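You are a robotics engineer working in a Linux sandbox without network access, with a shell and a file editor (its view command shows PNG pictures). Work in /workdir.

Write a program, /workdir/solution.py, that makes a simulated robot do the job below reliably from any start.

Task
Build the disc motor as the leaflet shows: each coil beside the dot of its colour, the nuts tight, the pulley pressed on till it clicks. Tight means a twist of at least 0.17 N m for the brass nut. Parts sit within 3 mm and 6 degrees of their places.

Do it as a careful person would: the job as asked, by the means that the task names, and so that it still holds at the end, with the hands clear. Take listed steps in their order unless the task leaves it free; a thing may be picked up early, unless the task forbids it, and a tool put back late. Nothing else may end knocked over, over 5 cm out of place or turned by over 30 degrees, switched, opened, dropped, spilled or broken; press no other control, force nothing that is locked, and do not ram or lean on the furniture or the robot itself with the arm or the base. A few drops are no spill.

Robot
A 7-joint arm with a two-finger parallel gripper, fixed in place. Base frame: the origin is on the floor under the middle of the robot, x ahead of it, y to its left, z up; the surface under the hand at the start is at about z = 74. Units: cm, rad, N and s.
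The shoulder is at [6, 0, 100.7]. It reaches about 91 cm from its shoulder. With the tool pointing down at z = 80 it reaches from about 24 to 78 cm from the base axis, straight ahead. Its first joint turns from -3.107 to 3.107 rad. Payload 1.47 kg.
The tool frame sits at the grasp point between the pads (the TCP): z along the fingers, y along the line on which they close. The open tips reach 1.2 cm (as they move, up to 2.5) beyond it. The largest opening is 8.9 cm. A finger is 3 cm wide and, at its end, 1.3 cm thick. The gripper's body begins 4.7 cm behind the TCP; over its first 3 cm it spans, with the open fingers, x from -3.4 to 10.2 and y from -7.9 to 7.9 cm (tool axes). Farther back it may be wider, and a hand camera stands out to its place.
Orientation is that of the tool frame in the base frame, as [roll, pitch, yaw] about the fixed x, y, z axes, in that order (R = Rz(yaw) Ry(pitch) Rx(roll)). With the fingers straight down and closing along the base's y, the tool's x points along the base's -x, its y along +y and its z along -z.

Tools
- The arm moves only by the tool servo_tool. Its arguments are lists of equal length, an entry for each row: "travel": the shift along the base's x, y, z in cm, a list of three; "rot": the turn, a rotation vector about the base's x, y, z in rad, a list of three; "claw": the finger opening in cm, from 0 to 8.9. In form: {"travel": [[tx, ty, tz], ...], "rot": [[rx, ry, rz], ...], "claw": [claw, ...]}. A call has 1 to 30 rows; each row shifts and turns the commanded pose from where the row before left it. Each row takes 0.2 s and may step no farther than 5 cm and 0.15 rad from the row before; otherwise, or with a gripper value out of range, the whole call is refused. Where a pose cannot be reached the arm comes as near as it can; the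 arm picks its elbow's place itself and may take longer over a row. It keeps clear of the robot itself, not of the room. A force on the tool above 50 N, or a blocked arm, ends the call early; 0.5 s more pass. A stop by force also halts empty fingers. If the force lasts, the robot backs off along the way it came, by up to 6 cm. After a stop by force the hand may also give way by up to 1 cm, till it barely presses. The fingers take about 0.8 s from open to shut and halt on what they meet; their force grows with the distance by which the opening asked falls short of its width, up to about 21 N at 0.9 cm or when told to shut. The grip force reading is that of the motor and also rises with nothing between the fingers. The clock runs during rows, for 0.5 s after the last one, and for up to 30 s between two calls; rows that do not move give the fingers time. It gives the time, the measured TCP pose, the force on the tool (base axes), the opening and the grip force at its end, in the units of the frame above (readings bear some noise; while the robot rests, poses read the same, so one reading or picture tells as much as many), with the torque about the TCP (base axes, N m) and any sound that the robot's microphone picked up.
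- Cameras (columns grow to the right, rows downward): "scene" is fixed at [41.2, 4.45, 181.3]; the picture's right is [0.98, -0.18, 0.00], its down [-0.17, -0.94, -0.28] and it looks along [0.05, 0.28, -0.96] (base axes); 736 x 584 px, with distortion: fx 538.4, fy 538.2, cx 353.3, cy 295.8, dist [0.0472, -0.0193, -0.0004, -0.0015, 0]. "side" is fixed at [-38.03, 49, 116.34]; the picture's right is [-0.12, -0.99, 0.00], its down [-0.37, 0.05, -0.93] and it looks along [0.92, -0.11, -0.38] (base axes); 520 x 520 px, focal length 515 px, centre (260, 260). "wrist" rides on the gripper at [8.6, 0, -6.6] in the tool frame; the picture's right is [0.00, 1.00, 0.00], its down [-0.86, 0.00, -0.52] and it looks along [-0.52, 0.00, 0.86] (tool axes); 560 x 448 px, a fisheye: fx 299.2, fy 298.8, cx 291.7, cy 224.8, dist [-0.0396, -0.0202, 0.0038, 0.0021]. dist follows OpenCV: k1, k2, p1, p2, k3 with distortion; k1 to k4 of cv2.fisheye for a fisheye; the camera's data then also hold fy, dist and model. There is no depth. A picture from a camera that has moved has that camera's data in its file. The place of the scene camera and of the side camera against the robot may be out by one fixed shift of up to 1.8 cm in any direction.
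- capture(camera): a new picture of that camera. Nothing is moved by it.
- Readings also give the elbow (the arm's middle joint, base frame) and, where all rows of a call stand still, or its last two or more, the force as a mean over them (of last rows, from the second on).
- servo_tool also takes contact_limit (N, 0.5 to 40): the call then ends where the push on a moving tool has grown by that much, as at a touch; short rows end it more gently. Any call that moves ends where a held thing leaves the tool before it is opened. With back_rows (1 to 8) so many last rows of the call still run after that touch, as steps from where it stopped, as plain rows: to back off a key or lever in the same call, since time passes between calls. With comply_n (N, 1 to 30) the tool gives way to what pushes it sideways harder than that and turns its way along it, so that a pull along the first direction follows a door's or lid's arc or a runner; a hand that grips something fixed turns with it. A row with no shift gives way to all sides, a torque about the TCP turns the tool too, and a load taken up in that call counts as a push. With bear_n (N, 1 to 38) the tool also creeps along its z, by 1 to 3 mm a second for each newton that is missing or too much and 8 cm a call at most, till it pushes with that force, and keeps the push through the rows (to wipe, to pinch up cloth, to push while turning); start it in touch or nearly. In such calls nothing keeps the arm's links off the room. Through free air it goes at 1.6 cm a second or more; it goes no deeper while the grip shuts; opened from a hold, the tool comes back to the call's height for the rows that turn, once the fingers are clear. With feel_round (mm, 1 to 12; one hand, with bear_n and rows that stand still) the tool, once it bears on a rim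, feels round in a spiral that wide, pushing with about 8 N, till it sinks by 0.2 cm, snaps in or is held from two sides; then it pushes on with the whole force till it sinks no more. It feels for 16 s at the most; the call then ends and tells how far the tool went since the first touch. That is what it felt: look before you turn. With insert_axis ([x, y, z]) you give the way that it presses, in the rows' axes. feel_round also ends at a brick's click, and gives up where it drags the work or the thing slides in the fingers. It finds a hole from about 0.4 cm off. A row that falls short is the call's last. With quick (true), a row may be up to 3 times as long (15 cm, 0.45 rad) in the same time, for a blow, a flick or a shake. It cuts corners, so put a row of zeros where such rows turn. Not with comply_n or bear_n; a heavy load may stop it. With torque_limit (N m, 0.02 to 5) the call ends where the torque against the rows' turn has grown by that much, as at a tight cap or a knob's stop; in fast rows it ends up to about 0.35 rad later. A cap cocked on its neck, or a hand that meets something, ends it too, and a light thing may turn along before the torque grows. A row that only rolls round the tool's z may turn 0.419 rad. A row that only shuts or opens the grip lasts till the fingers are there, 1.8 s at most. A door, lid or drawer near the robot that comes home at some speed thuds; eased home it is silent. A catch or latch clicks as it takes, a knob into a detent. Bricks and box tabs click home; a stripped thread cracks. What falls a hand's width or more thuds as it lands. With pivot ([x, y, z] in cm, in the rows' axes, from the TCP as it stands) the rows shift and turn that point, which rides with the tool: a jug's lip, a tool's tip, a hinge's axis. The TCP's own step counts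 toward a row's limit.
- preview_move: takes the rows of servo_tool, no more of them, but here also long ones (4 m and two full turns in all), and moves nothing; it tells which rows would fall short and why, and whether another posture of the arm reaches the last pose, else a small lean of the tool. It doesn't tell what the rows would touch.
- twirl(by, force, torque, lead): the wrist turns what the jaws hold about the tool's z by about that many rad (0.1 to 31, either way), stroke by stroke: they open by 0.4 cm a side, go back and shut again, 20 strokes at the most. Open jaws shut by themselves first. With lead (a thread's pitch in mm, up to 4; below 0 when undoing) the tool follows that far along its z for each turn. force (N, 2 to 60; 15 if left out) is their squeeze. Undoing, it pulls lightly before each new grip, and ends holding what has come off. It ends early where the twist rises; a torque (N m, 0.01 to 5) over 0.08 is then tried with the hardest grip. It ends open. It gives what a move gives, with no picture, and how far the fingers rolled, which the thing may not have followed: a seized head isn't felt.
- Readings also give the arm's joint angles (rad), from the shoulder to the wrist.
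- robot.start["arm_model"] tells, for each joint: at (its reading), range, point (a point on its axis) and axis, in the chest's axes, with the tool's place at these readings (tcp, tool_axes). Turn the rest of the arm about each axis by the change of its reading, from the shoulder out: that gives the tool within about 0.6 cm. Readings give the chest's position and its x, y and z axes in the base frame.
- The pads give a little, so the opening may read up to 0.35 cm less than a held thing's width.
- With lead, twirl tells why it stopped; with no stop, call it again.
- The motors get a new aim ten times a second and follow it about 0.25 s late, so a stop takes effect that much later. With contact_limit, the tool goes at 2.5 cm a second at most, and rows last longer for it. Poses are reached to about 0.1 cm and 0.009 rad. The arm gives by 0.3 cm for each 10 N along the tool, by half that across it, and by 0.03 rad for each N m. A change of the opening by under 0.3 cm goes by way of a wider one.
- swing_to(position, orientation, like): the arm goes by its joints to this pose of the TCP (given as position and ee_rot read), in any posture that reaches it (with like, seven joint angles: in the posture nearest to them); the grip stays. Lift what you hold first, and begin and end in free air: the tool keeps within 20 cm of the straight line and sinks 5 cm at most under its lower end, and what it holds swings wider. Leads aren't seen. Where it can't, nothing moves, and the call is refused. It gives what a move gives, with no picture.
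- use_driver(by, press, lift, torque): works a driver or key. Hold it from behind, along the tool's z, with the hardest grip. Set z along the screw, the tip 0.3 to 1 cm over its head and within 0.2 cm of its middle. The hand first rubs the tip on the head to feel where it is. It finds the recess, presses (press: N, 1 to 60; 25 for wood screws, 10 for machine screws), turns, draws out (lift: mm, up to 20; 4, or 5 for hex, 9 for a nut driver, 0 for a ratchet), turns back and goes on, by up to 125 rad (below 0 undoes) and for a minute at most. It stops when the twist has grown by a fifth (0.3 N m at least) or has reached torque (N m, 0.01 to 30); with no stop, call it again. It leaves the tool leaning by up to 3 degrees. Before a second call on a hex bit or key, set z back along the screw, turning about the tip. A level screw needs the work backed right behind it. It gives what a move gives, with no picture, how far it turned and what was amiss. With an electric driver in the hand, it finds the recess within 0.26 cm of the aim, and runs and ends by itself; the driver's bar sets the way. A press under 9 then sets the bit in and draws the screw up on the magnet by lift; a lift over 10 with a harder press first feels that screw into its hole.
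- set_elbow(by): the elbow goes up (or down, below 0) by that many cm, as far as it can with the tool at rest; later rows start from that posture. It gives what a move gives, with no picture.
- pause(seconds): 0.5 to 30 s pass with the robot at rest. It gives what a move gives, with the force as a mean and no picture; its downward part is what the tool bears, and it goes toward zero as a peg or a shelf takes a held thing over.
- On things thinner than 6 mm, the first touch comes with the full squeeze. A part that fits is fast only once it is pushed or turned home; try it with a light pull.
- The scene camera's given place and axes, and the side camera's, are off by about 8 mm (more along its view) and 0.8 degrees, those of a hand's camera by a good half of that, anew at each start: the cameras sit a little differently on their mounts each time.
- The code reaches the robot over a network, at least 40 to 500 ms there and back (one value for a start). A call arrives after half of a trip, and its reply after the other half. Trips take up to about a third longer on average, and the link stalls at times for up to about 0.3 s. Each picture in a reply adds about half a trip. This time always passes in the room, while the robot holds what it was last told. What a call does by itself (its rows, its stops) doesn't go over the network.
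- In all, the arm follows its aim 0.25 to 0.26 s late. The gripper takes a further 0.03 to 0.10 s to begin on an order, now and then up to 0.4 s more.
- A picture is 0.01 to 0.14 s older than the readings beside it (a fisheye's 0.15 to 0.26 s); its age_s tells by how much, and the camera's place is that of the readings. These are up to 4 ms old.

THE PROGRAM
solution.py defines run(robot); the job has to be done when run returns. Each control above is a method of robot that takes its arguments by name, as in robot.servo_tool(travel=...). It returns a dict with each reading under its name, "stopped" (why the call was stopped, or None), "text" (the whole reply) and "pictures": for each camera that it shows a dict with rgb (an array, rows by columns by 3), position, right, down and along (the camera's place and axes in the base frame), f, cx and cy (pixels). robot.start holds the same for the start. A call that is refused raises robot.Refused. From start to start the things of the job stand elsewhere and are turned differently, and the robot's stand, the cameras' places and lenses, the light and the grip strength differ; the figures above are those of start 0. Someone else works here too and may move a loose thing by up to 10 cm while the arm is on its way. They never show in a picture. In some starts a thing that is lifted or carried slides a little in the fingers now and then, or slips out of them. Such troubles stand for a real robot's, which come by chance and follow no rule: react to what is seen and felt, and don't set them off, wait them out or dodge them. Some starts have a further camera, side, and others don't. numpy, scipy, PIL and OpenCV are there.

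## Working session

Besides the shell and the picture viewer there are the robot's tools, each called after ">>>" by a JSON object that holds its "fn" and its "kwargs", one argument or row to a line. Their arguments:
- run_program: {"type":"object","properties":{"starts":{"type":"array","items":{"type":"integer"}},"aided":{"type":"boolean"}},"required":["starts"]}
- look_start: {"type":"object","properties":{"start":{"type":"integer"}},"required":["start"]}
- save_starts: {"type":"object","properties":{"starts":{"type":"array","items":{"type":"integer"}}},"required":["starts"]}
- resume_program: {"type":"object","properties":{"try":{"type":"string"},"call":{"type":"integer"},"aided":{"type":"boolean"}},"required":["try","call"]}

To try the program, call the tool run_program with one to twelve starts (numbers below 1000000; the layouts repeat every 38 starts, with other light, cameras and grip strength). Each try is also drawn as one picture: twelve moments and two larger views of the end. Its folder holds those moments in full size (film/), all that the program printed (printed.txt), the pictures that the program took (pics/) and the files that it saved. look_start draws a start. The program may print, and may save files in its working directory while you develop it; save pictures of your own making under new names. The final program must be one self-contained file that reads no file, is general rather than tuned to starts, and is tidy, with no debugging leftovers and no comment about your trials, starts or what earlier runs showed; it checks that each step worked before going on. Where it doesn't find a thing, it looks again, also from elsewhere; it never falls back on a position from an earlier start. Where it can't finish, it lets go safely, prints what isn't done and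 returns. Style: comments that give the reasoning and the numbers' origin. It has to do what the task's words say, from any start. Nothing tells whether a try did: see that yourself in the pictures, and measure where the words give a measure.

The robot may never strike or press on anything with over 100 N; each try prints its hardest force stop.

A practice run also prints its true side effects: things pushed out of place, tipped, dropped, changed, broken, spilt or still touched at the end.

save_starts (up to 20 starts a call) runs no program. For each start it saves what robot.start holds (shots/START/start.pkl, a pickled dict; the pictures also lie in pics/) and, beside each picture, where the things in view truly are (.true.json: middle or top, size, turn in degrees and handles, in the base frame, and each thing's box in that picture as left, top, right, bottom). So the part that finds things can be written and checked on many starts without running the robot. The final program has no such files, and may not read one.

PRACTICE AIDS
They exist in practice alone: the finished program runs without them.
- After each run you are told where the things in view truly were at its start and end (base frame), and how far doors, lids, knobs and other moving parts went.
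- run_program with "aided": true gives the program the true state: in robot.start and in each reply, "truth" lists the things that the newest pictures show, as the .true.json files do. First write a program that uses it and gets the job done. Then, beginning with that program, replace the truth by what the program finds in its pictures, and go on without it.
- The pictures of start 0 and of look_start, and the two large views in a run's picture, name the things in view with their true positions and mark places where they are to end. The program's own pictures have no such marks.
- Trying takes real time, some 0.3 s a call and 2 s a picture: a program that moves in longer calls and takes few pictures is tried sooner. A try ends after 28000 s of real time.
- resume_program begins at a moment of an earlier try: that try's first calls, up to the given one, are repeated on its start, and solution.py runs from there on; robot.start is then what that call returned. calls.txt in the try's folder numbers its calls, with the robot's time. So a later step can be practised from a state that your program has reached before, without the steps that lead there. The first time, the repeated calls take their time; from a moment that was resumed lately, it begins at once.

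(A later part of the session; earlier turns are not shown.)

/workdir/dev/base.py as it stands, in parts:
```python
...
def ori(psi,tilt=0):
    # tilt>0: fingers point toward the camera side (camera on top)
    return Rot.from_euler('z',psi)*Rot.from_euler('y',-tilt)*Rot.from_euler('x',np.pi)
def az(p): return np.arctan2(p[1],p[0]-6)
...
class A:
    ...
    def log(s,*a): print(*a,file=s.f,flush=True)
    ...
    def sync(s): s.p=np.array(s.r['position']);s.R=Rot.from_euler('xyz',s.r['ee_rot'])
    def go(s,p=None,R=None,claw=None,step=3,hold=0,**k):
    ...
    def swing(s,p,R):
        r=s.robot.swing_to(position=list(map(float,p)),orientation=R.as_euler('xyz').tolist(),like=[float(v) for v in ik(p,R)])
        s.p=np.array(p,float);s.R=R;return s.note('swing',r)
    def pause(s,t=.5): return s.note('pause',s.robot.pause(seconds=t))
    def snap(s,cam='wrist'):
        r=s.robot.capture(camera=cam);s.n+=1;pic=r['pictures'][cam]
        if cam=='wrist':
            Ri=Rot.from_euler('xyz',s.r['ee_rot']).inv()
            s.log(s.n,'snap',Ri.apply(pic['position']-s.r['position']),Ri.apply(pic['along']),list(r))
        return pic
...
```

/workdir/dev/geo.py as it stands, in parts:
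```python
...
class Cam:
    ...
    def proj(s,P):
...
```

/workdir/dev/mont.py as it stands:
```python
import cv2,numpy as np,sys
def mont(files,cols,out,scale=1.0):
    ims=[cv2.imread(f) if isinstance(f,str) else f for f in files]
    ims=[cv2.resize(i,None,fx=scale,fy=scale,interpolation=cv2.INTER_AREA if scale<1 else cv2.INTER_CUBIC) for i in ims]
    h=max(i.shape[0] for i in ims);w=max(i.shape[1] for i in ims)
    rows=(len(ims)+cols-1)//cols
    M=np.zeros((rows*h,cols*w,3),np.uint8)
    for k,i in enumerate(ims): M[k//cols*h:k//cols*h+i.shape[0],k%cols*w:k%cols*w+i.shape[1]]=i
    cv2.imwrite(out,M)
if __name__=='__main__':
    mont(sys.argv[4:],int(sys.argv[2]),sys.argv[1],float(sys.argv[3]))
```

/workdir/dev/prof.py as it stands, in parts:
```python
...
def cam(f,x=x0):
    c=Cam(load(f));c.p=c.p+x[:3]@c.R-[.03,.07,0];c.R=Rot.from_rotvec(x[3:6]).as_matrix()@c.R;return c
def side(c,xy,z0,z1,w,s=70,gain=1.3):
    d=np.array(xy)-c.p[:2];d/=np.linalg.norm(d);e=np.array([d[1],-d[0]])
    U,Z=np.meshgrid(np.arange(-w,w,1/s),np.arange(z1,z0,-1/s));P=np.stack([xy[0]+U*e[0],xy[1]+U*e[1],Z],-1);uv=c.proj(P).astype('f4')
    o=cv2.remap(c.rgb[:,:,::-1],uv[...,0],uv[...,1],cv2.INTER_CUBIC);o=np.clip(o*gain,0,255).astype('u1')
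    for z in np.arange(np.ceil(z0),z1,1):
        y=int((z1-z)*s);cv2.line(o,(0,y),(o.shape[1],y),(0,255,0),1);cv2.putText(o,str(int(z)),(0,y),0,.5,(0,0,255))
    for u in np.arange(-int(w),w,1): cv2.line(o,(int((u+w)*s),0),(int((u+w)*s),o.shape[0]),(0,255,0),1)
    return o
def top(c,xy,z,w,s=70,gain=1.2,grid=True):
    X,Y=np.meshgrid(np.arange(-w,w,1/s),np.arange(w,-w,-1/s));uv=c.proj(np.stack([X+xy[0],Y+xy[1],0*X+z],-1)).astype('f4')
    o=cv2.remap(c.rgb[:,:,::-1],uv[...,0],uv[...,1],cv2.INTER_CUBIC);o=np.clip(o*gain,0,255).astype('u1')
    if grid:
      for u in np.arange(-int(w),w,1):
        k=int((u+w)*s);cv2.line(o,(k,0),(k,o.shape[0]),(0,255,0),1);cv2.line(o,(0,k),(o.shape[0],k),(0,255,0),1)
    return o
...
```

View /workdir/v/a.png

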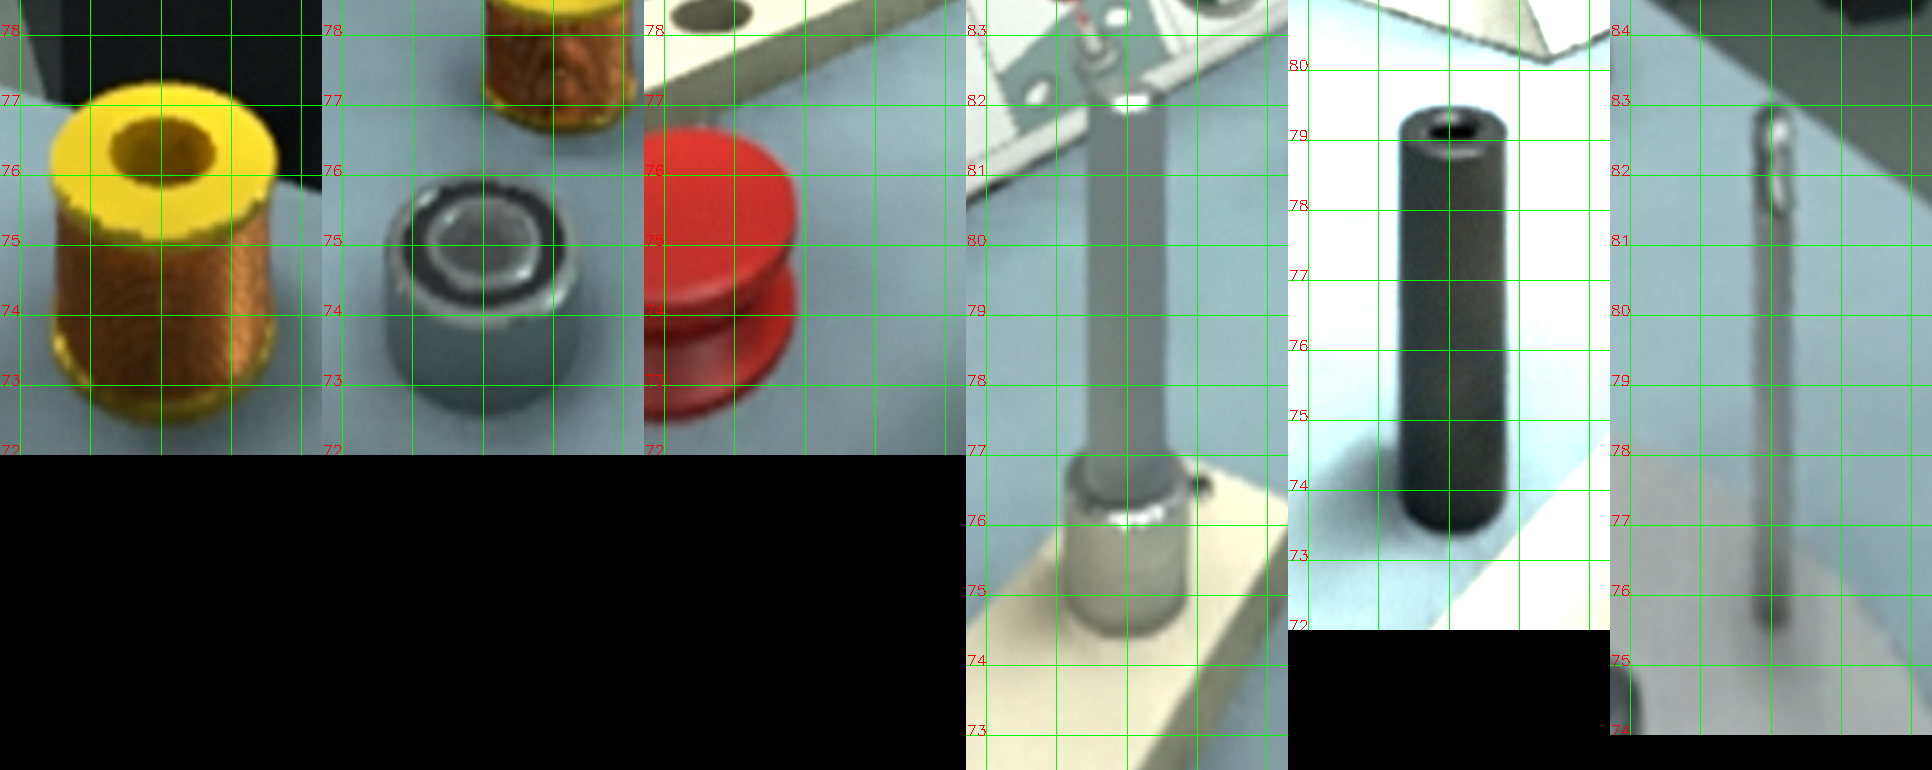

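```bash
cd /workdir; cat > dev/fitc.py <<'E'
import sys; sys.path.insert(0,'dev')
from prof import *
from scipy.optimize import least_squares
from scipy.ndimage import map_coordinates
np.set_printoptions(precision=3,suppress=True,linewidth=200)
def find(c,P,N,w=3):
    uv=c.proj(P);n=c.proj(P+N*.01)-uv;n/=np.linalg.norm(n,axis=1,keepdims=True)
    t=np.arange(-w-1,w+1.01,.25);q=uv[:,None]+t[None,:,None]*n[:,None]
    pr=cv2.remap(c.rgb.astype('f4'),q[...,0].astype('f4'),q[...,1].astype('f4'),cv2.INTER_CUBIC)
    g=np.linalg.norm(pr[:,6:]-pr[:,:-6],axis=2);tt=t[3:-3];k=g[:,1:-1].argmax(1)+1;i=np.arange(len(k))
    d=.5*(g[i,k-1]-g[i,k+1])/(g[i,k-1]-2*g[i,k]+g[i,k+1]-1e-6)
    return uv+n*(tt[k]+.25*np.clip(d,-1,1))[:,None],n,g[i,k]
def circle(cs,x,arc=None,fixz=False,w=3):
    x=np.array(x,float)
    for it in range(4):
        O=[]
        for c in cs:
            a=np.linspace(0,2*np.pi,60,endpoint=False)
            if arc: a0=np.arctan2(x[1]-c.p[1],x[0]-c.p[0]);a=a0+np.linspace(*arc,40)
            N=np.c_[np.cos(a),np.sin(a),0*a];O.append((c,N)+find(c,x[:3]+N*x[3],N,w if it<2 else 1.5))
        z=x[2]
        r=least_squares(lambda x:np.concatenate([((c.proj(x[:3]+N*x[3])-e)*n).sum(1)*(g>12) for c,N,e,n,g in O]+[[(x[2]-z)*1000*fixz]]),x,loss='cauchy',f_scale=.4);x=r.x
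    return x,np.median(abs(r.fun))
if __name__=='__main__':
    D='runs/004_start0/pics/%s_wrist.png';D3='runs/003_start0/pics/%s_wrist.png'
    cs=[cam(D%n) for n in ['011','017','023','030','036','048','055']]
    c0=np.array([43.401,30.121]);a=np.radians(138)
    pol=lambda x:(round(np.hypot(*(x[:2]-c0)),3),round((np.degrees(np.arctan2(*(x[:2]-c0)[::-1]))-138)%360,2))
    print('rim',circle(cs,[*c0,75.8,9.3],(-1.5,1.5)),circle(cs,[*c0,75.8,9.3]))
    for k in range(6):
        x,e=circle(cs,[*(c0+4.4*np.array([np.cos(a+k*np.pi/3),np.sin(a+k*np.pi/3)])),78.2,.65],(-1.7,1.7),w=5);print('pole',x,e,pol(x))
    ims=[top(cs[2],c0,75.8,9.6,45,1),top(cs[2],c0,78.2,9.6,45,1),top(cam(D3%'026'),(52.8,6.4),76.1,6,72),top(cam(D3%'031'),(68.4,18),74.4,9.6,45,1.6)]
    mont(ims,2,'v/a.png')
E
python3 dev/fitc.py
```

```text
rim (array([43.392, 30.117, 75.776,  9.144]), np.float64(0.15207250947046044)) (array([43.401, 30.118, 75.759,  9.163]), np.float64(0.17345551819329236))
pole [40.134 33.077 78.169  0.677] 0.16458168594445455 (np.float64(4.406), np.float64(359.86))
pole [39.203 28.77  78.159  0.68 ] 0.13816179311227142 (np.float64(4.41), np.float64(59.84))
pole [42.469 25.812 78.172  0.671] 0.1551038722099185 (np.float64(4.408), np.float64(119.8))
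pole [46.663 27.165 78.16   0.674] 0.1572447896179621 (np.float64(4.402), np.float64(179.81))
pole [47.586 31.472 78.164  0.675] 0.1686699783466619 (np.float64(4.397), np.float64(239.89))
pole [44.323 34.428 78.159  0.68 ] 0.15789734084615098 (np.float64(4.404), np.float64(299.91))
```

View /workdir/v/a.png

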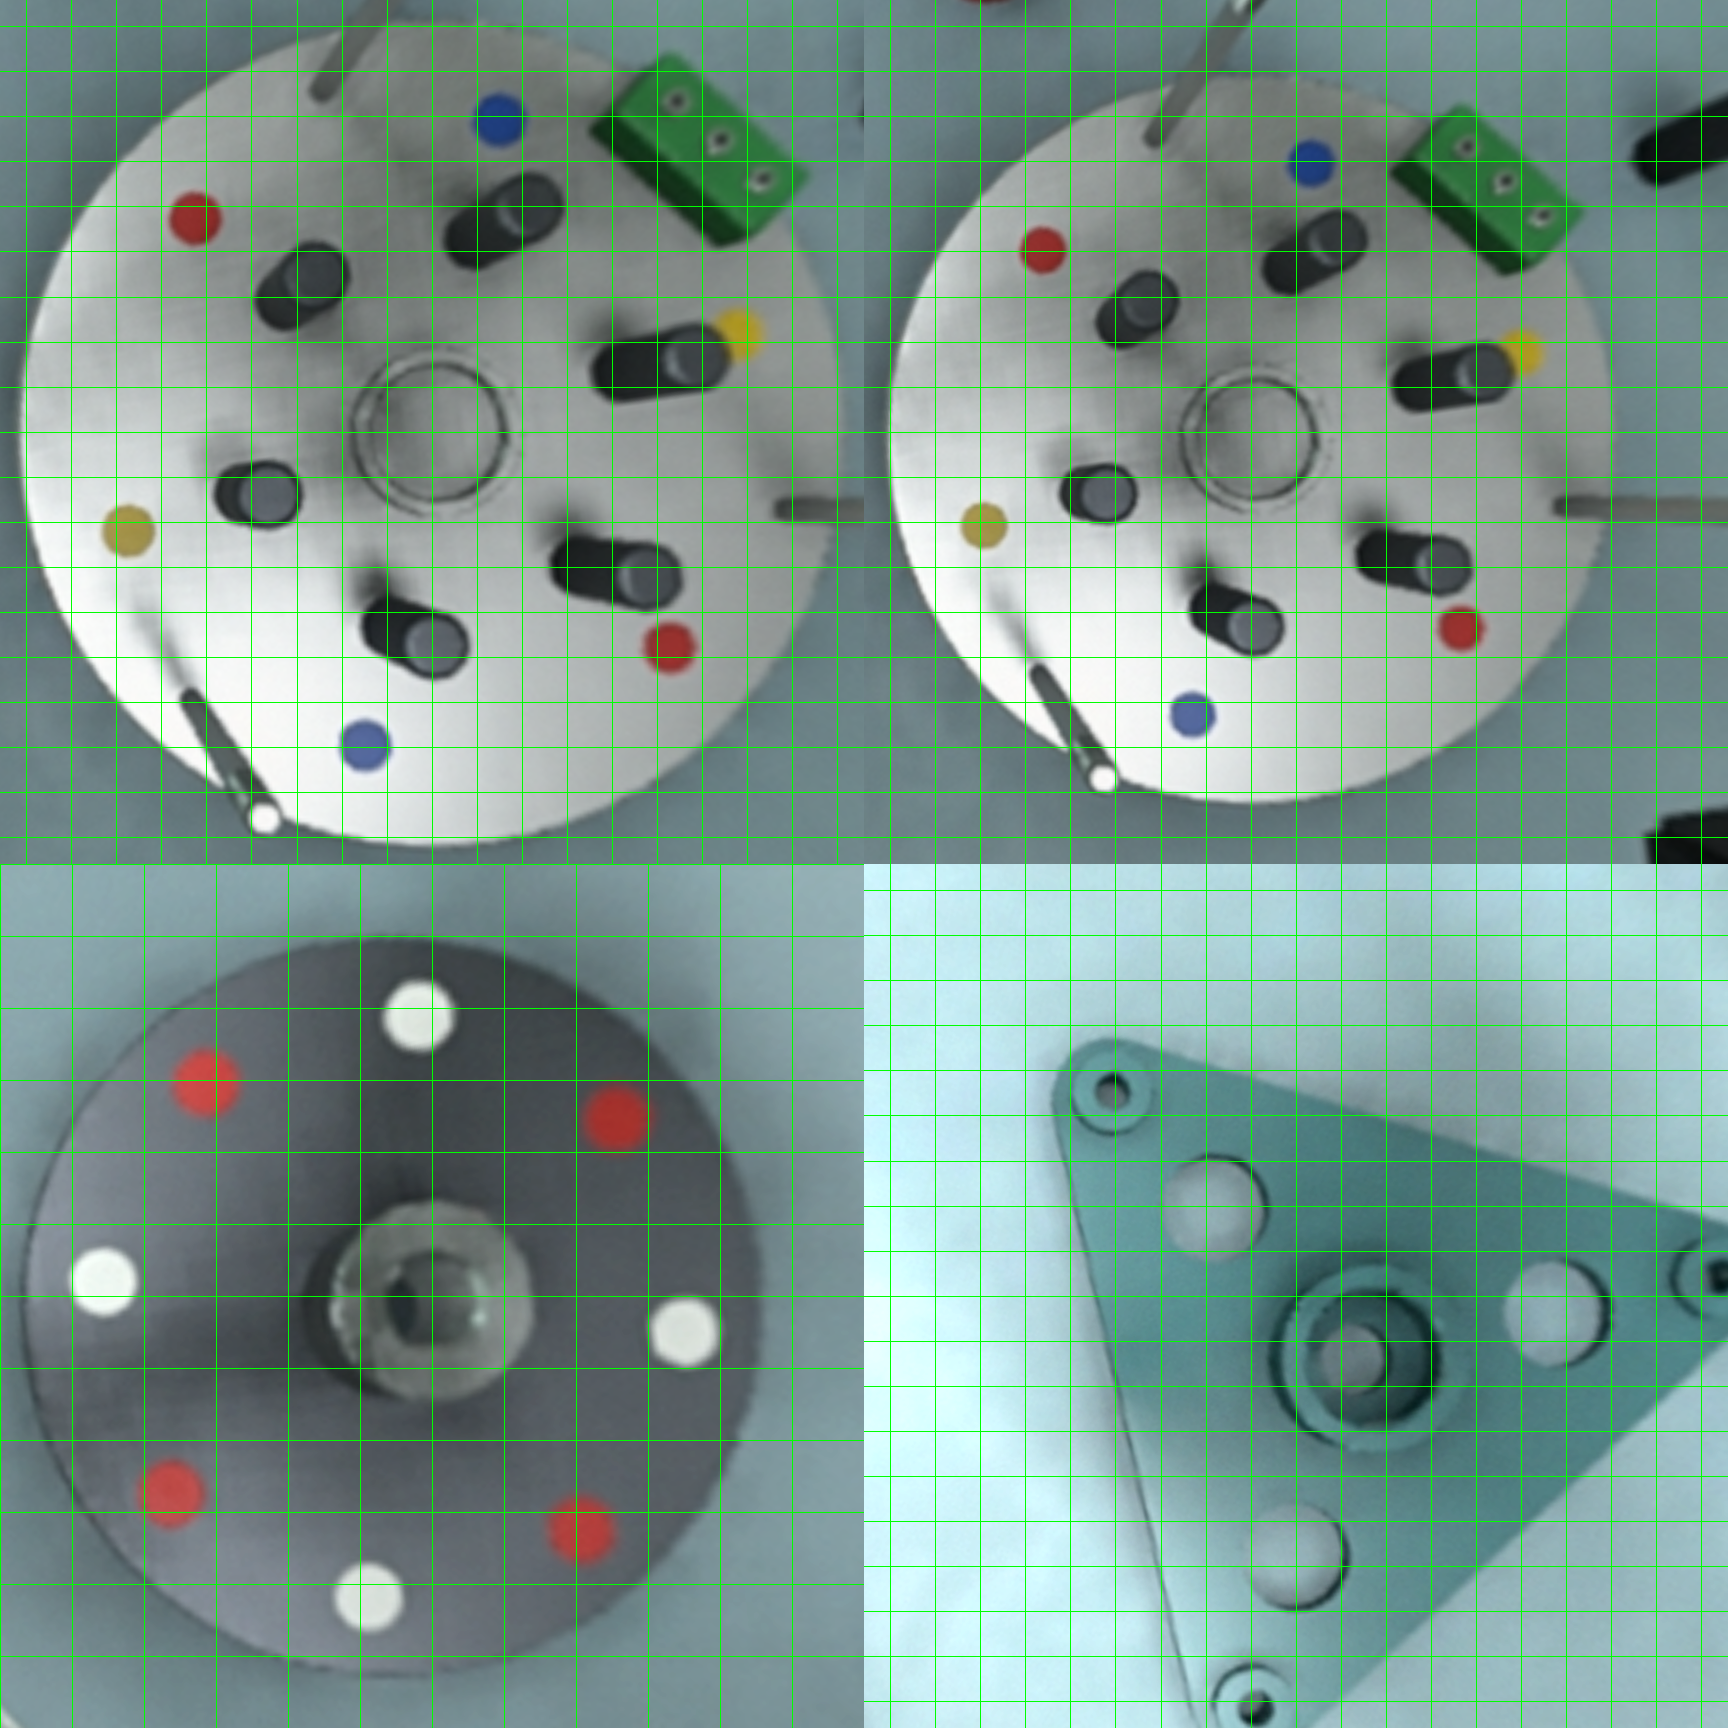

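```bash
cd /workdir; cat > dev/t.py <<'E'
import sys; sys.path.insert(0,'dev')
from fitc import *
D='runs/004_start0/pics/%s_wrist.png';D3='runs/003_start0/pics/%s_wrist.png'
C=lambda *n:[cam(D%k) for k in n];C3=lambda *n:[cam(D3%k) for k in n]
print('coil',circle(C('062','068','080'),[17.2,34.6,76.4,1.6]),circle(C('062','068'),[17.2,34.6,76.4,.75]))
print('bear',circle(C('074','080'),[25.7,47.6,75.2,1.2]),circle(C('080'),[25.7,47.6,75.2,1.4],fixz=True,w=1.5))
print('hub',circle(C3('026','036'),[52.8,6.4,76.1,1.4]),circle(C3('026','036'),[52.8,6.4,76.1,.68]),'rim',circle(C3('026','036','021'),[52.8,6.4,74.4,5.6]))
print('nut',circle(C3('036','026'),[62.6,0,76,1.25],(-1.5,1.5)))
c=C3('036')[0];print(c.on([[(1173-952)/1.7,(1221-762)/1.7],[(1294-952)/1.7,(1220-762)/1.7]],76))
c=C('086')[0];print('pulley',c.on([[(757-476)/.85,(1300-1143)/.85]],75.8))
p=c.on([[(757-476)/.85,(1300-1143)/.85]],75.8)[0];print(circle(C('086','074','003','042'),[*p,1.75],(-1.5,1.5)))
cs=C3('031','036','026')
H=[]
for u,v in [(1214,1208),(1556,1312),(1294,1556)]:
    x,e=circle(cs,[68.4+(u-864-432)/45,18-(v-864-432)/45,74.4,1.2]);print('hole',x,e);H.append(x[:2])
m=np.mean(H,0);print(m,[(np.hypot(*(h-m)),np.degrees(np.arctan2(*(h-m)[::-1]))) for h in H])
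print('boss',circle(cs,[*m,75.3,2],w=2),circle(cs,[*m,75.3,1.5],w=2))
for h in H:
    q=m+(h-m)/np.hypot(*(h-m))*8;print('corner',q,circle(cs[:1],[*q,74.4,1.2],fixz=True,w=2),circle(cs[:2],[*q,74.6,.4],w=2))
ims=[side(cam(D%'086'),p[:2],72,78.5,2.3),side(cam(D3%'026'),(62.6,0),72,78.5,2.3),side(cam(D%'055'),(43.4,30.12),73,79.5,2.3),side(cam(D3%'036'),m,72,78.5,3),side(cam(D3%'021'),(52.8,6.4),72,78.5,3)]
mont(ims,5,'v/a.png',.9)
E
python3 dev/t.py
```

```text
coil (array([17.187, 34.643, 76.412,  1.59 ]), np.float64(0.2785780433556791)) (array([17.188, 34.612, 76.375,  0.758]), np.float64(0.2094573719594655))
bear (array([25.703, 47.615, 75.103,  1.155]), np.float64(0.17306565506322738)) (array([25.723, 47.654, 75.2  ,  1.363]), np.float64(0.173080788525505))
hub (array([52.767,  6.326, 76.119,  1.367]), np.float64(0.231476845699223)) (array([52.758,  6.343, 76.097,  0.698]), np.float64(0.19655728601398104)) rim (array([52.765,  6.38 , 74.637,  5.552]), np.float64(0.2221623350858759))
nut (array([62.451, -0.011, 76.169,  1.215]), np.float64(0.24509499259632186))
[[ 69.166 -12.027  76.   ]
 [ 68.65   -6.031  76.   ]]
pulley [[26.025 57.912 75.8  ]]
(array([26.183, 57.95 , 76.174,  1.479]), np.float64(0.0))
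hole [66.618 19.962 74.175  1.119] 0.14127469234591725
hole [74.29  17.628 74.125  1.096] 0.5206890599079319
hole [68.353 12.063 74.241  1.09 ] 0.2918491466616258
[69.754 16.551] [(np.float64(4.632947715418833), np.float64(132.59189960304897)), (np.float64(4.66246329557305), np.float64(13.360862672474633)), (np.float64(4.701689089275273), np.float64(-107.33390126747187))]
boss (array([69.785, 16.618, 75.038,  1.954]), np.float64(0.18913856655524888)) (array([69.796, 16.605, 74.987,  1.49 ]), np.float64(0.5404566561824147))
corner [64.34  22.441] (array([64.419, 22.265, 74.4  ,  1.495]), np.float64(0.0678538867534498)) (array([64.295, 22.49 , 74.532,  0.386]), np.float64(0.22911880227569326))
corner [77.537 18.4  ] (array([77.463, 18.366, 74.4  ,  1.359]), np.float64(0.013126221121688113)) (array([77.706, 18.43 , 74.521,  0.363]), np.float64(0.24018749217319527))
corner [67.37   8.914] (array([67.383,  8.673, 74.4  ,  1.029]), np.float64(0.29701179824505153)) (array([67.433,  8.911, 74.557,  0.385]), np.float64(0.28325771799002836))
```

View /workdir/v/a.png

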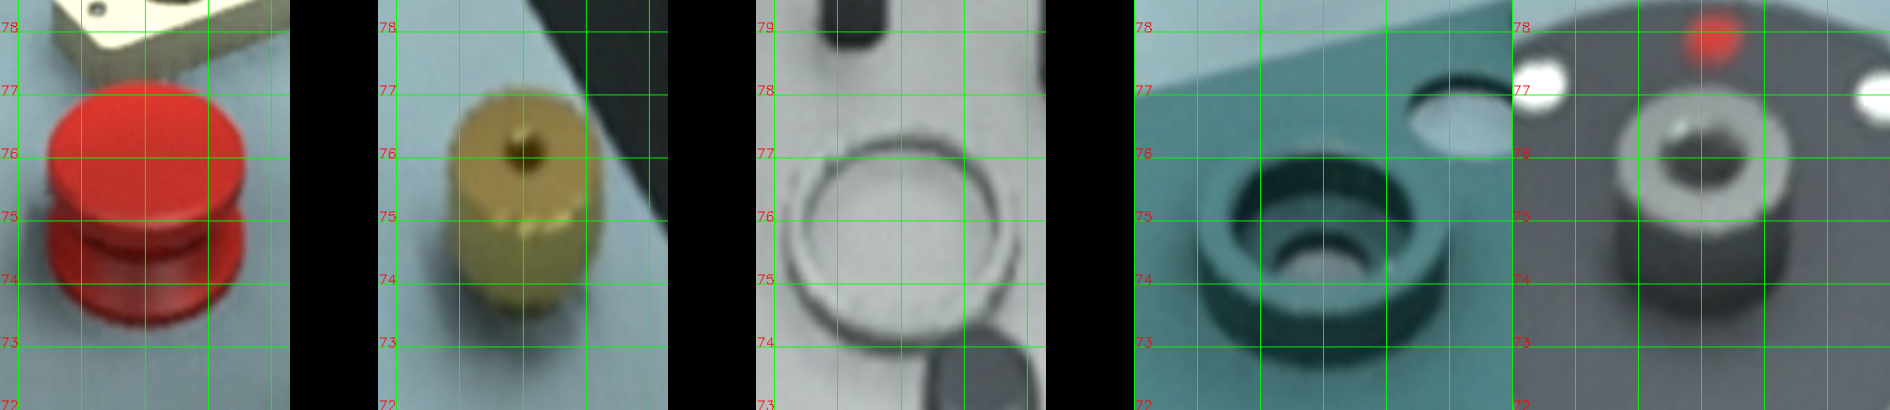

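```bash
cd /workdir; cat > dev/t.py <<'E'
import sys; sys.path.insert(0,'dev')
from fitc import *
D='runs/004_start0/pics/%s_wrist.png'
C=lambda *n:[cam(D%k) for k in n]
print(circle(C('086','003','042','030'),[26.025,57.9,75.9,1.6],(-1.5,1.5),w=2))
print(circle(C('086'),[26.025,57.9,76,1.6],(-1.5,1.5),w=3,fixz=True))
print(circle(C('086'),[26.025,57.9,74.2,1.6],(1.7,4.5),w=3,fixz=True))
E
python3 dev/t.py
cat dev/base.py > solution.py; cat >> solution.py <<'E'
def tip(g): return 1.2+np.sqrt(5.5**2-(g/2-.9)**2)-4.204
def run(robot):
    a=A(robot);t0=time.time()
    c=np.array([43.405,30.115]);Y=np.radians(137.95)
    S=lambda r,t:c+r*np.array([np.cos(Y+np.radians(t)),np.sin(Y+np.radians(t))])
    def near(psi,p,sym=np.pi): return az(p)+((psi-az(p)+sym/2)%sym-sym/2)
    def settle(p,R):
        a.go(p,R,step=1.5,hold=1)
        for i in range(3):
            e=np.array(p)-a.r['position'];w=R*Rot.from_euler('xyz',a.r['ee_rot']).inv()
            if np.linalg.norm(e)<.03 and w.magnitude()<.003: break
            a.go(a.p+e,w*a.R,hold=1)
    def over(xy,z,psi,claw=None,safe=92):
        a.go(np.r_[a.p[:2],max(safe,a.p[2])]);a.swing(np.r_[xy,max(safe,z)],ori(psi));a.go(np.r_[xy,z+1],claw=claw);settle(np.r_[xy,z],ori(psi))
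    def pick(name,xy,d,h,top,psi):
        a.log('PICK',name)
        over(xy,74+top+4,psi,d+1.4);a.snap()
        settle(np.r_[xy,74+h+tip(d)],ori(psi));a.snap()
        a.go(claw=0);a.pause();a.snap()
        a.go(a.p+[0,0,4],hold=1);a.snap()
        return h+tip(d)
    def put(name,xy,H,zent,zend,psi,d,lim=8,opn=True):
        a.log('PUT',name,'entry',zent+H,'end',zend+H)
        over(xy,zent+H+2.5,psi);a.snap();settle(np.r_[xy,zent+H+.4],ori(psi));a.snap();a.snap('side')
        r=a.go(a.p+[0,0,zend-zent-.4-.4],step=.25,contact_limit=lim);a.log(r['text'].split('\n')[-1]);a.pause();a.snap()
        if a.r['position'][2]>zend+H+.15:
            r=a.go(hold=2,bear_n=10,feel_round=4);a.log(r['text']);a.sync();a.snap()
        if opn:
            a.go(claw=d+.7);a.go(a.p+[0,0,5],hold=1);a.snap()
    a.swing([40,26,104],ori(az(c)))
    p=(25.71,47.63);H=pick('bearing',p,2.8,.5,1.2,az(p));put('bearing',c,H,76.2,75.8,near(Y,c),2.8)
    for p,t in [((30.1,24.2),0),((17.19,34.63),60),((13.8,53.8),120),((36.9,43.8),180),((22.2,43.1),240),((11.7,45.5),300)]:
        H=pick('coil',p,3.2,1.2,2.4,az(p));put('coil',S(4.4,t),H,78.2,75.8,near(Y+np.radians(t+90),c),3.2)
    p=(43.3,48.6);a.log('shaft');H=pick('shaft',p,1.2,6.1,8.3,az(p)+1.5)-.1;put('shaft',c,H,77,76,az(c),1.2)
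    p=(52.77,6.36);H=pick('rotor',p,2.8,.9,2.1,az(p));put('rotor',c,H,84.2,78.5,az(c),2.8)
    a.log(time.time()-t0)
E
```

```text
(array([26.399, 57.993, 75.991,  1.532]), np.float64(0.25240214181149606))
(array([26.404, 58.013, 76.   ,  1.513]), np.float64(0.25196716098446015))
(array([ 22.095,  72.752,  74.2  , -14.07 ]), np.float64(0.0))
```

>>> {"fn": "run_program", "kwargs": {
  "starts": [0]
}}

```text
start 0: the program ran to its end; ended at 371 s after 345 calls; force stops 0; side effects: none; picture: runs/005_start0/film.png
truly, at the start (base frame, cm): stator plate middle [43.4, 30.1, 78.5], turned 138.0 degrees; red pole coil middle [30.1, 24.2, 75.2], turned 144.0 degrees; yellow pole coil middle [17.2, 34.6, 75.2], turned -85.0 degrees; blue pole coil middle [13.8, 53.8, 75.2], turned 131.0 degrees; red pole coil middle [36.9, 43.8, 75.2], turned -67.0 degrees; yellow pole coil middle [22.2, 43.1, 75.2], turned -129.0 degrees; blue pole coil middle [11.7, 45.5, 75.2], turned -49.0 degrees; ball bearing middle [25.7, 47.6, 74.6], turned -57.0 degrees; ball bearing middle [39.7, 70.2, 74.6], turned 21.0 degrees; motor shaft middle [43.3, 48.6, 78.2], turned -45.0 degrees; rotor disc middle [52.8, 6.4, 75.0], turned -50.0 degrees; spacer sleeve middle [60.8, 36.8, 76.6], turned 150.0 degrees; spacer sleeve middle [55.3, 37.9, 76.6], turned -70.0 degrees; spacer sleeve middle [37.3, 59.5, 76.6], turned 110.0 degrees; bearing plate middle [68.4, 18.0, 74.6], turned 43.0 degrees; brass nut middle [62.6, 0.0, 75.0], turned -31.0 degrees
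truly, at the end (base frame, cm): stator plate middle [43.3, 30.1, 78.5], turned 138.0 degrees; red pole coil middle [40.1, 33.0, 77.0], turned 148.0 degrees; yellow pole coil middle [39.1, 28.6, 77.0], turned -57.0 degrees; blue pole coil middle [42.4, 25.8, 77.0], turned 34.0 degrees; red pole coil middle [46.7, 27.2, 77.0], turned -74.0 degrees; yellow pole coil middle [47.6, 31.4, 77.0], turned -90.0 degrees; blue pole coil middle [44.3, 34.4, 77.0], turned -146.0 degrees; ball bearing middle [43.4, 30.1, 76.4], turned -166.0 degrees; ball bearing middle [39.7, 70.2, 74.6], turned 21.0 degrees; motor shaft middle [43.4, 30.2, 80.0], turned -145.0 degrees; rotor disc middle [43.4, 30.2, 79.6], turned -18.0 degrees; spacer sleeve middle [60.8, 36.8, 76.6], turned 150.0 degrees; spacer sleeve middle [55.3, 37.9, 76.6], turned -70.0 degrees; spacer sleeve middle [37.3, 59.5, 76.6], turned 110.0 degrees; bearing plate middle [68.4, 18.0, 74.6], turned 43.0 degrees; brass nut middle [62.6, 0.0, 75.0], turned -31.0 degrees
```

```bash
cd /workdir; tail -1 runs/005_start0/log.txt; sed -e 's/ q \[[^]]*\]//' -e "s/{'mean force': \(.*\)}/m\1/" runs/005_start0/log.txt | grep -v snap > /tmp/l.txt; head -62 /tmp/l.txt | cut -c1-200
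```

```text
695.869323015213
1 swing 3.5 [ 39.98  26.03 103.98] e [-0.02  0.03 -0.02] [-0.001 -0.001 -0.003] F [-0.8, 0.5, 0.5] [0.0, -0.01, -0.02] g 8.86 0.0  
PICK bearing
2 go 4.5 [ 39.98  26.01 103.99] e [-0.02  0.01 -0.01] [-0.    -0.    -0.001] F [-0.1, -0.6, 0.3] [0.01, -0.02, 0.02] g 8.86 0.0  m[0.11, -0.16, 0.11]
3 swing 6.7 [25.76 47.54 92.11] e [ 0.05 -0.09  0.11] [-0.001  0.002  0.002] F [-0.2, -0.5, 1.5] [0.02, 0.01, 0.03] g 8.86 0.0  
4 go 8.8 [25.59 47.8  80.02] e [-0.12  0.17 -0.18] [0.003 0.003 0.001] F [0.9, 0.2, 0.8] [0.01, 0.04, -0.01] g 4.16 0.0  
5 go 9.9 [25.72 47.71 79.12] e [ 0.01  0.08 -0.08] [0.003 0.003 0.001] F [-1.0, 0.1, -0.4] [0.0, 0.01, -0.02] g 4.16 0.0  
6 go 10.9 [25.69 47.62 79.16] e [-0.01  0.07 -0.12] [-0.005 -0.002  0.004] F [-0.1, -0.7, -1.1] [-0.01, 0.0, 0.0] g 4.16 0.1  
7 go 11.9 [25.75 47.62 79.32] e [ 0.03  0.06 -0.  ] [-0.002  0.    -0.003] F [0.6, 1.0, -0.2] [0.01, -0.02, 0.01] g 4.16 0.0  
8 go 13.0 [25.77 47.61 79.21] e [0.09 0.04 0.01] [ 0.001  0.003 -0.002] F [-1.1, -0.6, 0.0] [-0.01, -0.03, 0.0] g 4.16 0.1  
10 go 14.4 [25.75 47.64 76.92] e [ 0.04   0.01  -0.053] [0.003 0.003 0.002] F [-1.0, 0.5, 0.4] [0.02, 0.01, -0.02] g 4.16 0.0  
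11 go 15.4 [25.74 47.63 77.02] e [ 0.07   0.01  -0.006] [-0.002 -0.003  0.002] F [0.1, -0.7, 0.4] [-0.03, 0.0, 0.04] g 4.16 0.1  
12 go 16.4 [25.62 47.62 77.02] e [-0.02 -0.    0.04] [-0.    -0.     0.004] F [-0.2, 0.5, 0.7] [0.03, 0.0, -0.01] g 4.16 0.0  
13 go 17.5 [25.74 47.72 76.93] e [ 0.01   0.09  -0.003] [0.002 0.003 0.005] F [-0.1, 0.5, -0.7] [0.02, 0.0, 0.02] g 4.16 0.0  
15 go 18.9 [25.73 47.71 76.92] e [-0.     0.08  -0.013] [ 0.003  0.002 -0.002] F [-0.3, -0.2, 0.4] [0.01, 0.0, -0.01] g 2.76 20.9  m[-0.07, 0.0, 0.17]
16 pause 20.0 [25.73 47.71 76.92] e [-0.     0.08  -0.013] [ 0.003  0.002 -0.002] F [-0.4, 0.4, 0.7] [0.01, 0.0, 0.0] g 2.76 20.7  m[-0.06, 0.11, 0.03]
18 go 21.4 [25.92 47.59 81.05] e [ 0.19  -0.04   0.117] [ 0.004  0.004 -0.004] F [-0.8, -0.2, -0.6] [-0.02, 0.02, 0.03] g 2.76 20.5  
PUT bearing entry 79.17322557505166 end 78.77322557505165
20 go 23.0 [25.88 47.54 92.01] e [ 0.15 -0.09  0.01] [ 0.003  0.002 -0.004] F [1.1, 0.0, 0.0] [-0.05, 0.04, 0.0] g 2.76 20.7  
21 swing 25.8 [43.46 30.09 92.08] e [ 0.055 -0.025  0.08 ] [-0.003 -0.     0.005] F [-0.2, 0.3, 0.6] [0.0, 0.0, -0.01] g 2.76 20.7  
22 go 27.2 [43.5  30.16 82.74] e [0.095 0.045 0.067] [-0.     0.     0.005] F [0.0, -0.1, 0.2] [0.0, 0.04, 0.01] g 2.76 20.9  
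23 go 28.2 [43.35 30.16 81.71] e [-0.055  0.045  0.037] [-0.001  0.001  0.005] F [0.6, 0.2, 0.0] [0.02, 0.01, 0.0] g 2.76 20.6  
24 go 29.3 [43.47 30.14 81.71] e [0.01  0.07  0.074] [-0.002  0.002  0.001] F [-0.2, 0.8, -0.6] [-0.01, 0.01, 0.0] g 2.76 21.0  
25 go 30.3 [43.37 30.03 81.7 ] e [-0.025 -0.015  0.1  ] [-0.004  0.003 -0.003] F [-0.2, 0.4, -0.7] [-0.02, -0.01, 0.02] g 2.76 20.3  
26 go 31.4 [43.43 30.25 81.55] e [-0.     0.12  -0.023] [0.004 0.003 0.002] F [0.1, -1.0, 0.1] [0.01, 0.01, -0.01] g 2.76 20.9  
28 go 32.8 [43.51 30.15 79.63] e [0.105 0.035 0.057] [-0.     0.     0.004] F [0.7, -0.7, 0.4] [0.01, -0.01, -0.01] g 2.76 21.1  
29 go 33.8 [43.38 30.08 79.55] e [0.08  0.    0.034] [-0.001  0.001 -0.   ] F [-1.0, -0.1, 0.6] [-0.05, 0.01, 0.03] g 2.76 20.7  
30 go 34.8 [43.38 30.08 79.55] e [ 0.055 -0.035  0.01 ] [-0.001  0.001 -0.004] F [0.2, -0.3, -0.8] [-0.05, -0.02, 0.05] g 2.76 20.9  
31 go 35.9 [43.4  30.18 79.62] e [0.05  0.03  0.057] [-0.001  0.001 -0.   ] F [0.1, -0.5, -0.9] [0.02, 0.02, 0.01] g 2.76 20.7  
34 go 38.1 [43.46 30.08 78.9 ] e [ 0.11  -0.07   0.537] [ 0. -0. -0.] F [-0.1, -0.3, 2.9] [0.02, -0.05, -0.01] g 2.76 21.1 stopped in row 5: the force on the tool changed by as much as was asked; the 
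stopped in row 5: the force on the tool changed by as much as was asked; the commanded pose now lies on the row's line, as far along as the tool got
35 pause 39.2 [43.45 30.09 78.9 ] e [-0.01  0.01  0.  ] [-0.003 -0.001 -0.001] F [2.0, -2.0, 0.1] [-0.02, -0.04, 0.01] g 2.76 20.6  m[1.26, -1.27, 0.46]
37 go 40.5 [43.4  30.14 78.87] e [-0.06  0.06 -0.03] [-0.003 -0.001 -0.001] F [0.8, 0.2, 1.4] [-0.01, 0.01, -0.03] g 3.55 0.1  m[0.29, -0.44, -0.24]
38 go 41.7 [43.39 30.19 83.8 ] e [-0.07  0.11 -0.1 ] [-0.003 -0.001 -0.001] F [-0.1, -0.4, -0.2] [-0.01, -0.02, -0.01] g 3.55 0.1  
PICK coil
40 go 43.9 [43.33 30.15 91.93] e [-0.13  0.07 -0.07] [-0.003 -0.001 -0.001] F [0.4, -0.6, 0.8] [0.0, -0.01, 0.01] g 3.55 0.0  
41 swing 46.3 [30.13 24.16 91.92] e [ 0.03 -0.04 -0.08] [ 0.003 -0.     0.004] F [-0.7, 0.1, -0.6] [0.01, 0.0, -0.01] g 3.49 0.0  
42 go 47.9 [29.95 24.09 81.3 ] e [-0.15 -0.11 -0.1 ] [0.001 0.001 0.004] F [0.4, 1.0, -0.3] [-0.03, 0.0, -0.03] g 4.6 0.1  
43 go 48.9 [30.02 24.12 80.4 ] e [-0.08 -0.08  0.  ] [ 0.003 -0.     0.004] F [0.2, 0.9, 0.7] [0.0, -0.01, -0.01] g 4.6 0.1  
44 go 49.9 [30.14 24.22 80.26] e [-0.04 -0.06 -0.14] [-0.001  0.001  0.   ] F [-1.1, 1.0, -0.6] [-0.02, -0.06, -0.01] g 4.6 0.2  
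45 go 51.0 [30.11 24.21 80.34] e [-0.03 -0.05 -0.2 ] [-0.004  0.002 -0.003] F [0.0, -0.1, -0.6] [-0.05, 0.0, -0.01] g 4.6 0.1  
46 go 52.0 [30.13 24.2  80.44] e [-0.   -0.05 -0.16] [0.002 0.001 0.002] F [-0.7, -1.2, 0.3] [0.0, -0.03, 0.02] g 4.6 0.0  
48 go 53.4 [29.94 24.14 77.66] e [-0.16  -0.06   0.009] [ 0.004  0.001 -0.004] F [-0.7, -0.3, -0.9] [0.0, -0.04, -0.03] g 4.6 0.1  
49 go 54.4 [30.15 24.18 77.54] e [-0.11  -0.08  -0.103] [-0.002  0.005  0.   ] F [-0.3, 0.1, 0.5] [0.01, 0.02, 0.01] g 4.6 0.1  
50 go 55.4 [30.12 24.16 77.67] e [-0.09  -0.12  -0.084] [ 0.    -0.003  0.006] F [0.5, 0.7, -0.5] [0.03, 0.02, 0.0] g 4.6 0.2  
51 go 56.5 [30.14 24.29 77.66] e [-0.05  -0.03  -0.075] [ 0.004 -0.001  0.002] F [0.4, 0.4, -0.4] [0.02, 0.04, -0.01] g 4.6 0.0  
53 go 58.2 [30.14 24.29 77.68] e [-0.05  -0.03  -0.055] [ 0.004 -0.001  0.002] F [0.1, -0.1, 0.2] [0.02, 0.02, 0.01] g 3.13 20.8  m[-0.02, -0.29, -0.01]
54 pause 59.4 [30.14 24.29 77.68] e [-0.05  -0.03  -0.055] [ 0.004 -0.001  0.002] F [0.2, -0.1, 0.8] [0.05, 0.0, 0.01] g 3.13 21.0  m[0.01, -0.38, 0.31]
56 go 60.8 [30.21 24.34 81.71] e [ 0.02   0.02  -0.025] [ 0.004 -0.001  0.002] F [0.0, -0.8, 0.2] [0.0, -0.01, 0.0] g 3.13 20.9  
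PUT coil entry 81.85127267879434 end 79.45127267879434
58 go 62.4 [30.03 24.25 91.64] e [-0.16 -0.07 -0.36] [ 0.003 -0.     0.002] F [0.1, -1.1, -0.7] [0.01, -0.04, -0.02] g 3.13 21.4  
59 swing 64.5 [40.08 33.03 92.05] e [-0.058 -0.032  0.05 ] [-0.    -0.    -0.003] F [0.5, 0.5, -1.0] [0.0, 0.0, 0.0] g 3.13 21.1  
60 go 66.5 [40.16 32.91 85.27] e [ 0.022 -0.152 -0.081] [-0.    -0.    -0.003] F [-0.9, -0.1, -0.7] [-0.03, 0.01, 0.03] g 3.13 21.1  
61 go 67.5 [40.26 32.81 84.25] e [ 0.122 -0.252 -0.101] [-0.    -0.    -0.003] F [0.2, -0.5, -1.5] [-0.01, 0.01, 0.01] g 3.13 20.9  
62 go 68.5 [40.05 33.19 84.37] e [ 0.035 -0.124 -0.083] [-0.     0.     0.003] F [-0.7, 0.1, -1.1] [-0.01, 0.0, 0.0] g 3.13 21.0  
63 go 69.5 [40.15 33.14 84.31] e [ 0.047 -0.046 -0.124] [-0.    -0.    -0.002] F [-0.3, -0.4, -1.1] [-0.01, -0.01, 0.02] g 3.13 21.3  
64 go 70.6 [40.15 33.12 84.4 ] e [ 0.059  0.012 -0.075] [-0.     0.    -0.005] F [0.3, 0.3, -0.4] [0.0, 0.02, -0.02] g 3.13 21.0  
66 go 72.0 [40.13 33.01 82.19] e [-0.008 -0.052 -0.061] [-0.    -0.    -0.005] F [-0.6, 0.6, -1.1] [0.0, -0.02, -0.01] g 3.13 21.2  
67 go 73.1 [40.12 33.02 82.27] e [-0.025 -0.094 -0.043] [-0.    -0.     0.001] F [-0.1, 0.7, -1.5] [-0.01, 0.02, 0.04] g 3.13 20.3  
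68 go 74.1 [40.15 33.12 82.27] e [-0.013 -0.036 -0.024] [ 0.     0.    -0.002] F [-0.4, -0.4, -0.7] [0.02, 0.0, -0.01] g 3.13 20.2  
69 go 75.1 [40.12 33.03 82.34] e [-0.031 -0.068  0.065] [-0.    -0.    -0.006] F [0.4, 0.1, -0.8] [-0.03, -0.02, -0.04] g 3.13 21.0  
72 go 78.8 [40.24 33.08 79.44] e [ 0.089 -0.018  0.365] [-0.    -0.     0.002] F [-0.4, 0.2, 1.1] [0.0, -0.03, 0.0] g 3.13 20.6 stopped in row 13: the force on the tool changed by as much as was asked
stopped in row 13: the force on the tool changed by as much as was asked; the commanded pose now lies on the row's line, as far along as the tool got
```

```bash
cd /workdir; grep -B1 -A2 -E "stopped in row [0-9]+: the force.*(asked|the )$" /tmp/l.txt | grep -E "^[0-9]+ " | sed 's/stopped in row.*/STOP/' | cut -c1-170; grep PUT /tmp/l.txt; grep -n -A22 "PUT rotor" /tmp/l.txt | tail -9 | cut -c1-250; ls runs/005_start0/pics/*wrist.png | wc -l
```

```text
PUT bearing entry 79.17322557505166 end 78.77322557505165
PUT coil entry 81.85127267879434 end 79.45127267879434
PUT coil entry 81.85127267879434 end 79.45127267879434
PUT coil entry 81.85127267879434 end 79.45127267879434
PUT coil entry 81.85127267879434 end 79.45127267879434
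PUT coil entry 81.85127267879434 end 79.45127267879434
PUT coil entry 81.85127267879434 end 79.45127267879434
PUT shaft entry 85.48781208709839 end 84.48781208709839
PUT rotor entry 87.57322557505167 end 81.87322557505166
299-335 go 358.7 [43.49 30.14 88.01] e [0.05  0.06  0.114] [-0.003  0.004 -0.003] F [0.9, -0.5, -3.6] [0.0, 0.0, -0.05] g 2.81 21.3  
300-336 go 359.7 [43.36 30.05 87.96] e [ 0.005 -0.005  0.1  ] [0.004 0.001 0.   ] F [-1.1, 0.3, -5.0] [-0.03, 0.03, 0.01] g 2.81 21.0  
301-337 go 360.7 [43.49 30.15 87.94] e [0.09  0.03  0.067] [ 0.    -0.     0.004] F [0.8, 0.4, -4.8] [0.0, 0.0, 0.03] g 2.81 21.0  
302-340 go 367.1 [43.37 30.2  81.99] e [-0.03   0.08   0.617] [ 0.001 -0.002  0.004] F [0.0, -0.4, -2.3] [0.01, 0.0, 0.01] g 2.81 20.5 stopped in row 26: the force on the tool changed by as much as was asked; the commanded pose now lies on the row's 
303-stopped in row 26: the force on the tool changed by as much as was asked; the commanded pose now lies on the row's line, as far along as the tool got
304-341 pause 368.2 [43.36 30.2  81.99] e [-0.01  0.    0.  ] [0. 0. 0.] F [0.7, -0.1, -1.7] [0.02, 0.0, 0.02] g 2.81 20.7  m[-0.21, -0.17, -2.78]
305-343 go 369.4 [43.37 30.2  82.01] e [0.   0.   0.02] [0. 0. 0.] F [-0.3, 0.1, 0.0] [-0.01, -0.01, 0.04] g 3.49 0.0  m[0.02, -0.13, -0.61]
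306-344 go 370.6 [43.29 30.   86.93] e [-0.08 -0.2  -0.06] [0. 0. 0.] F [0.4, 0.3, 0.2] [0.02, 0.01, -0.01] g 3.49 0.1  
307-695.869323015213
74
```

```bash
cd /workdir; f=($(ls runs/005_start0/pics/*wrist.png)); python3 dev/mont.py v/a.png 4 0.85 ${f[1]} ${f[3]} ${f[6]} ${f[8]} ${f[50]} ${f[52]} ${f[54]} ${f[56]} ${f[57]} ${f[59]} ${f[62]} ${f[64]} ${f[65]} ${f[68]} ${f[70]} ${f[72]}
```

```text
(no output)
```

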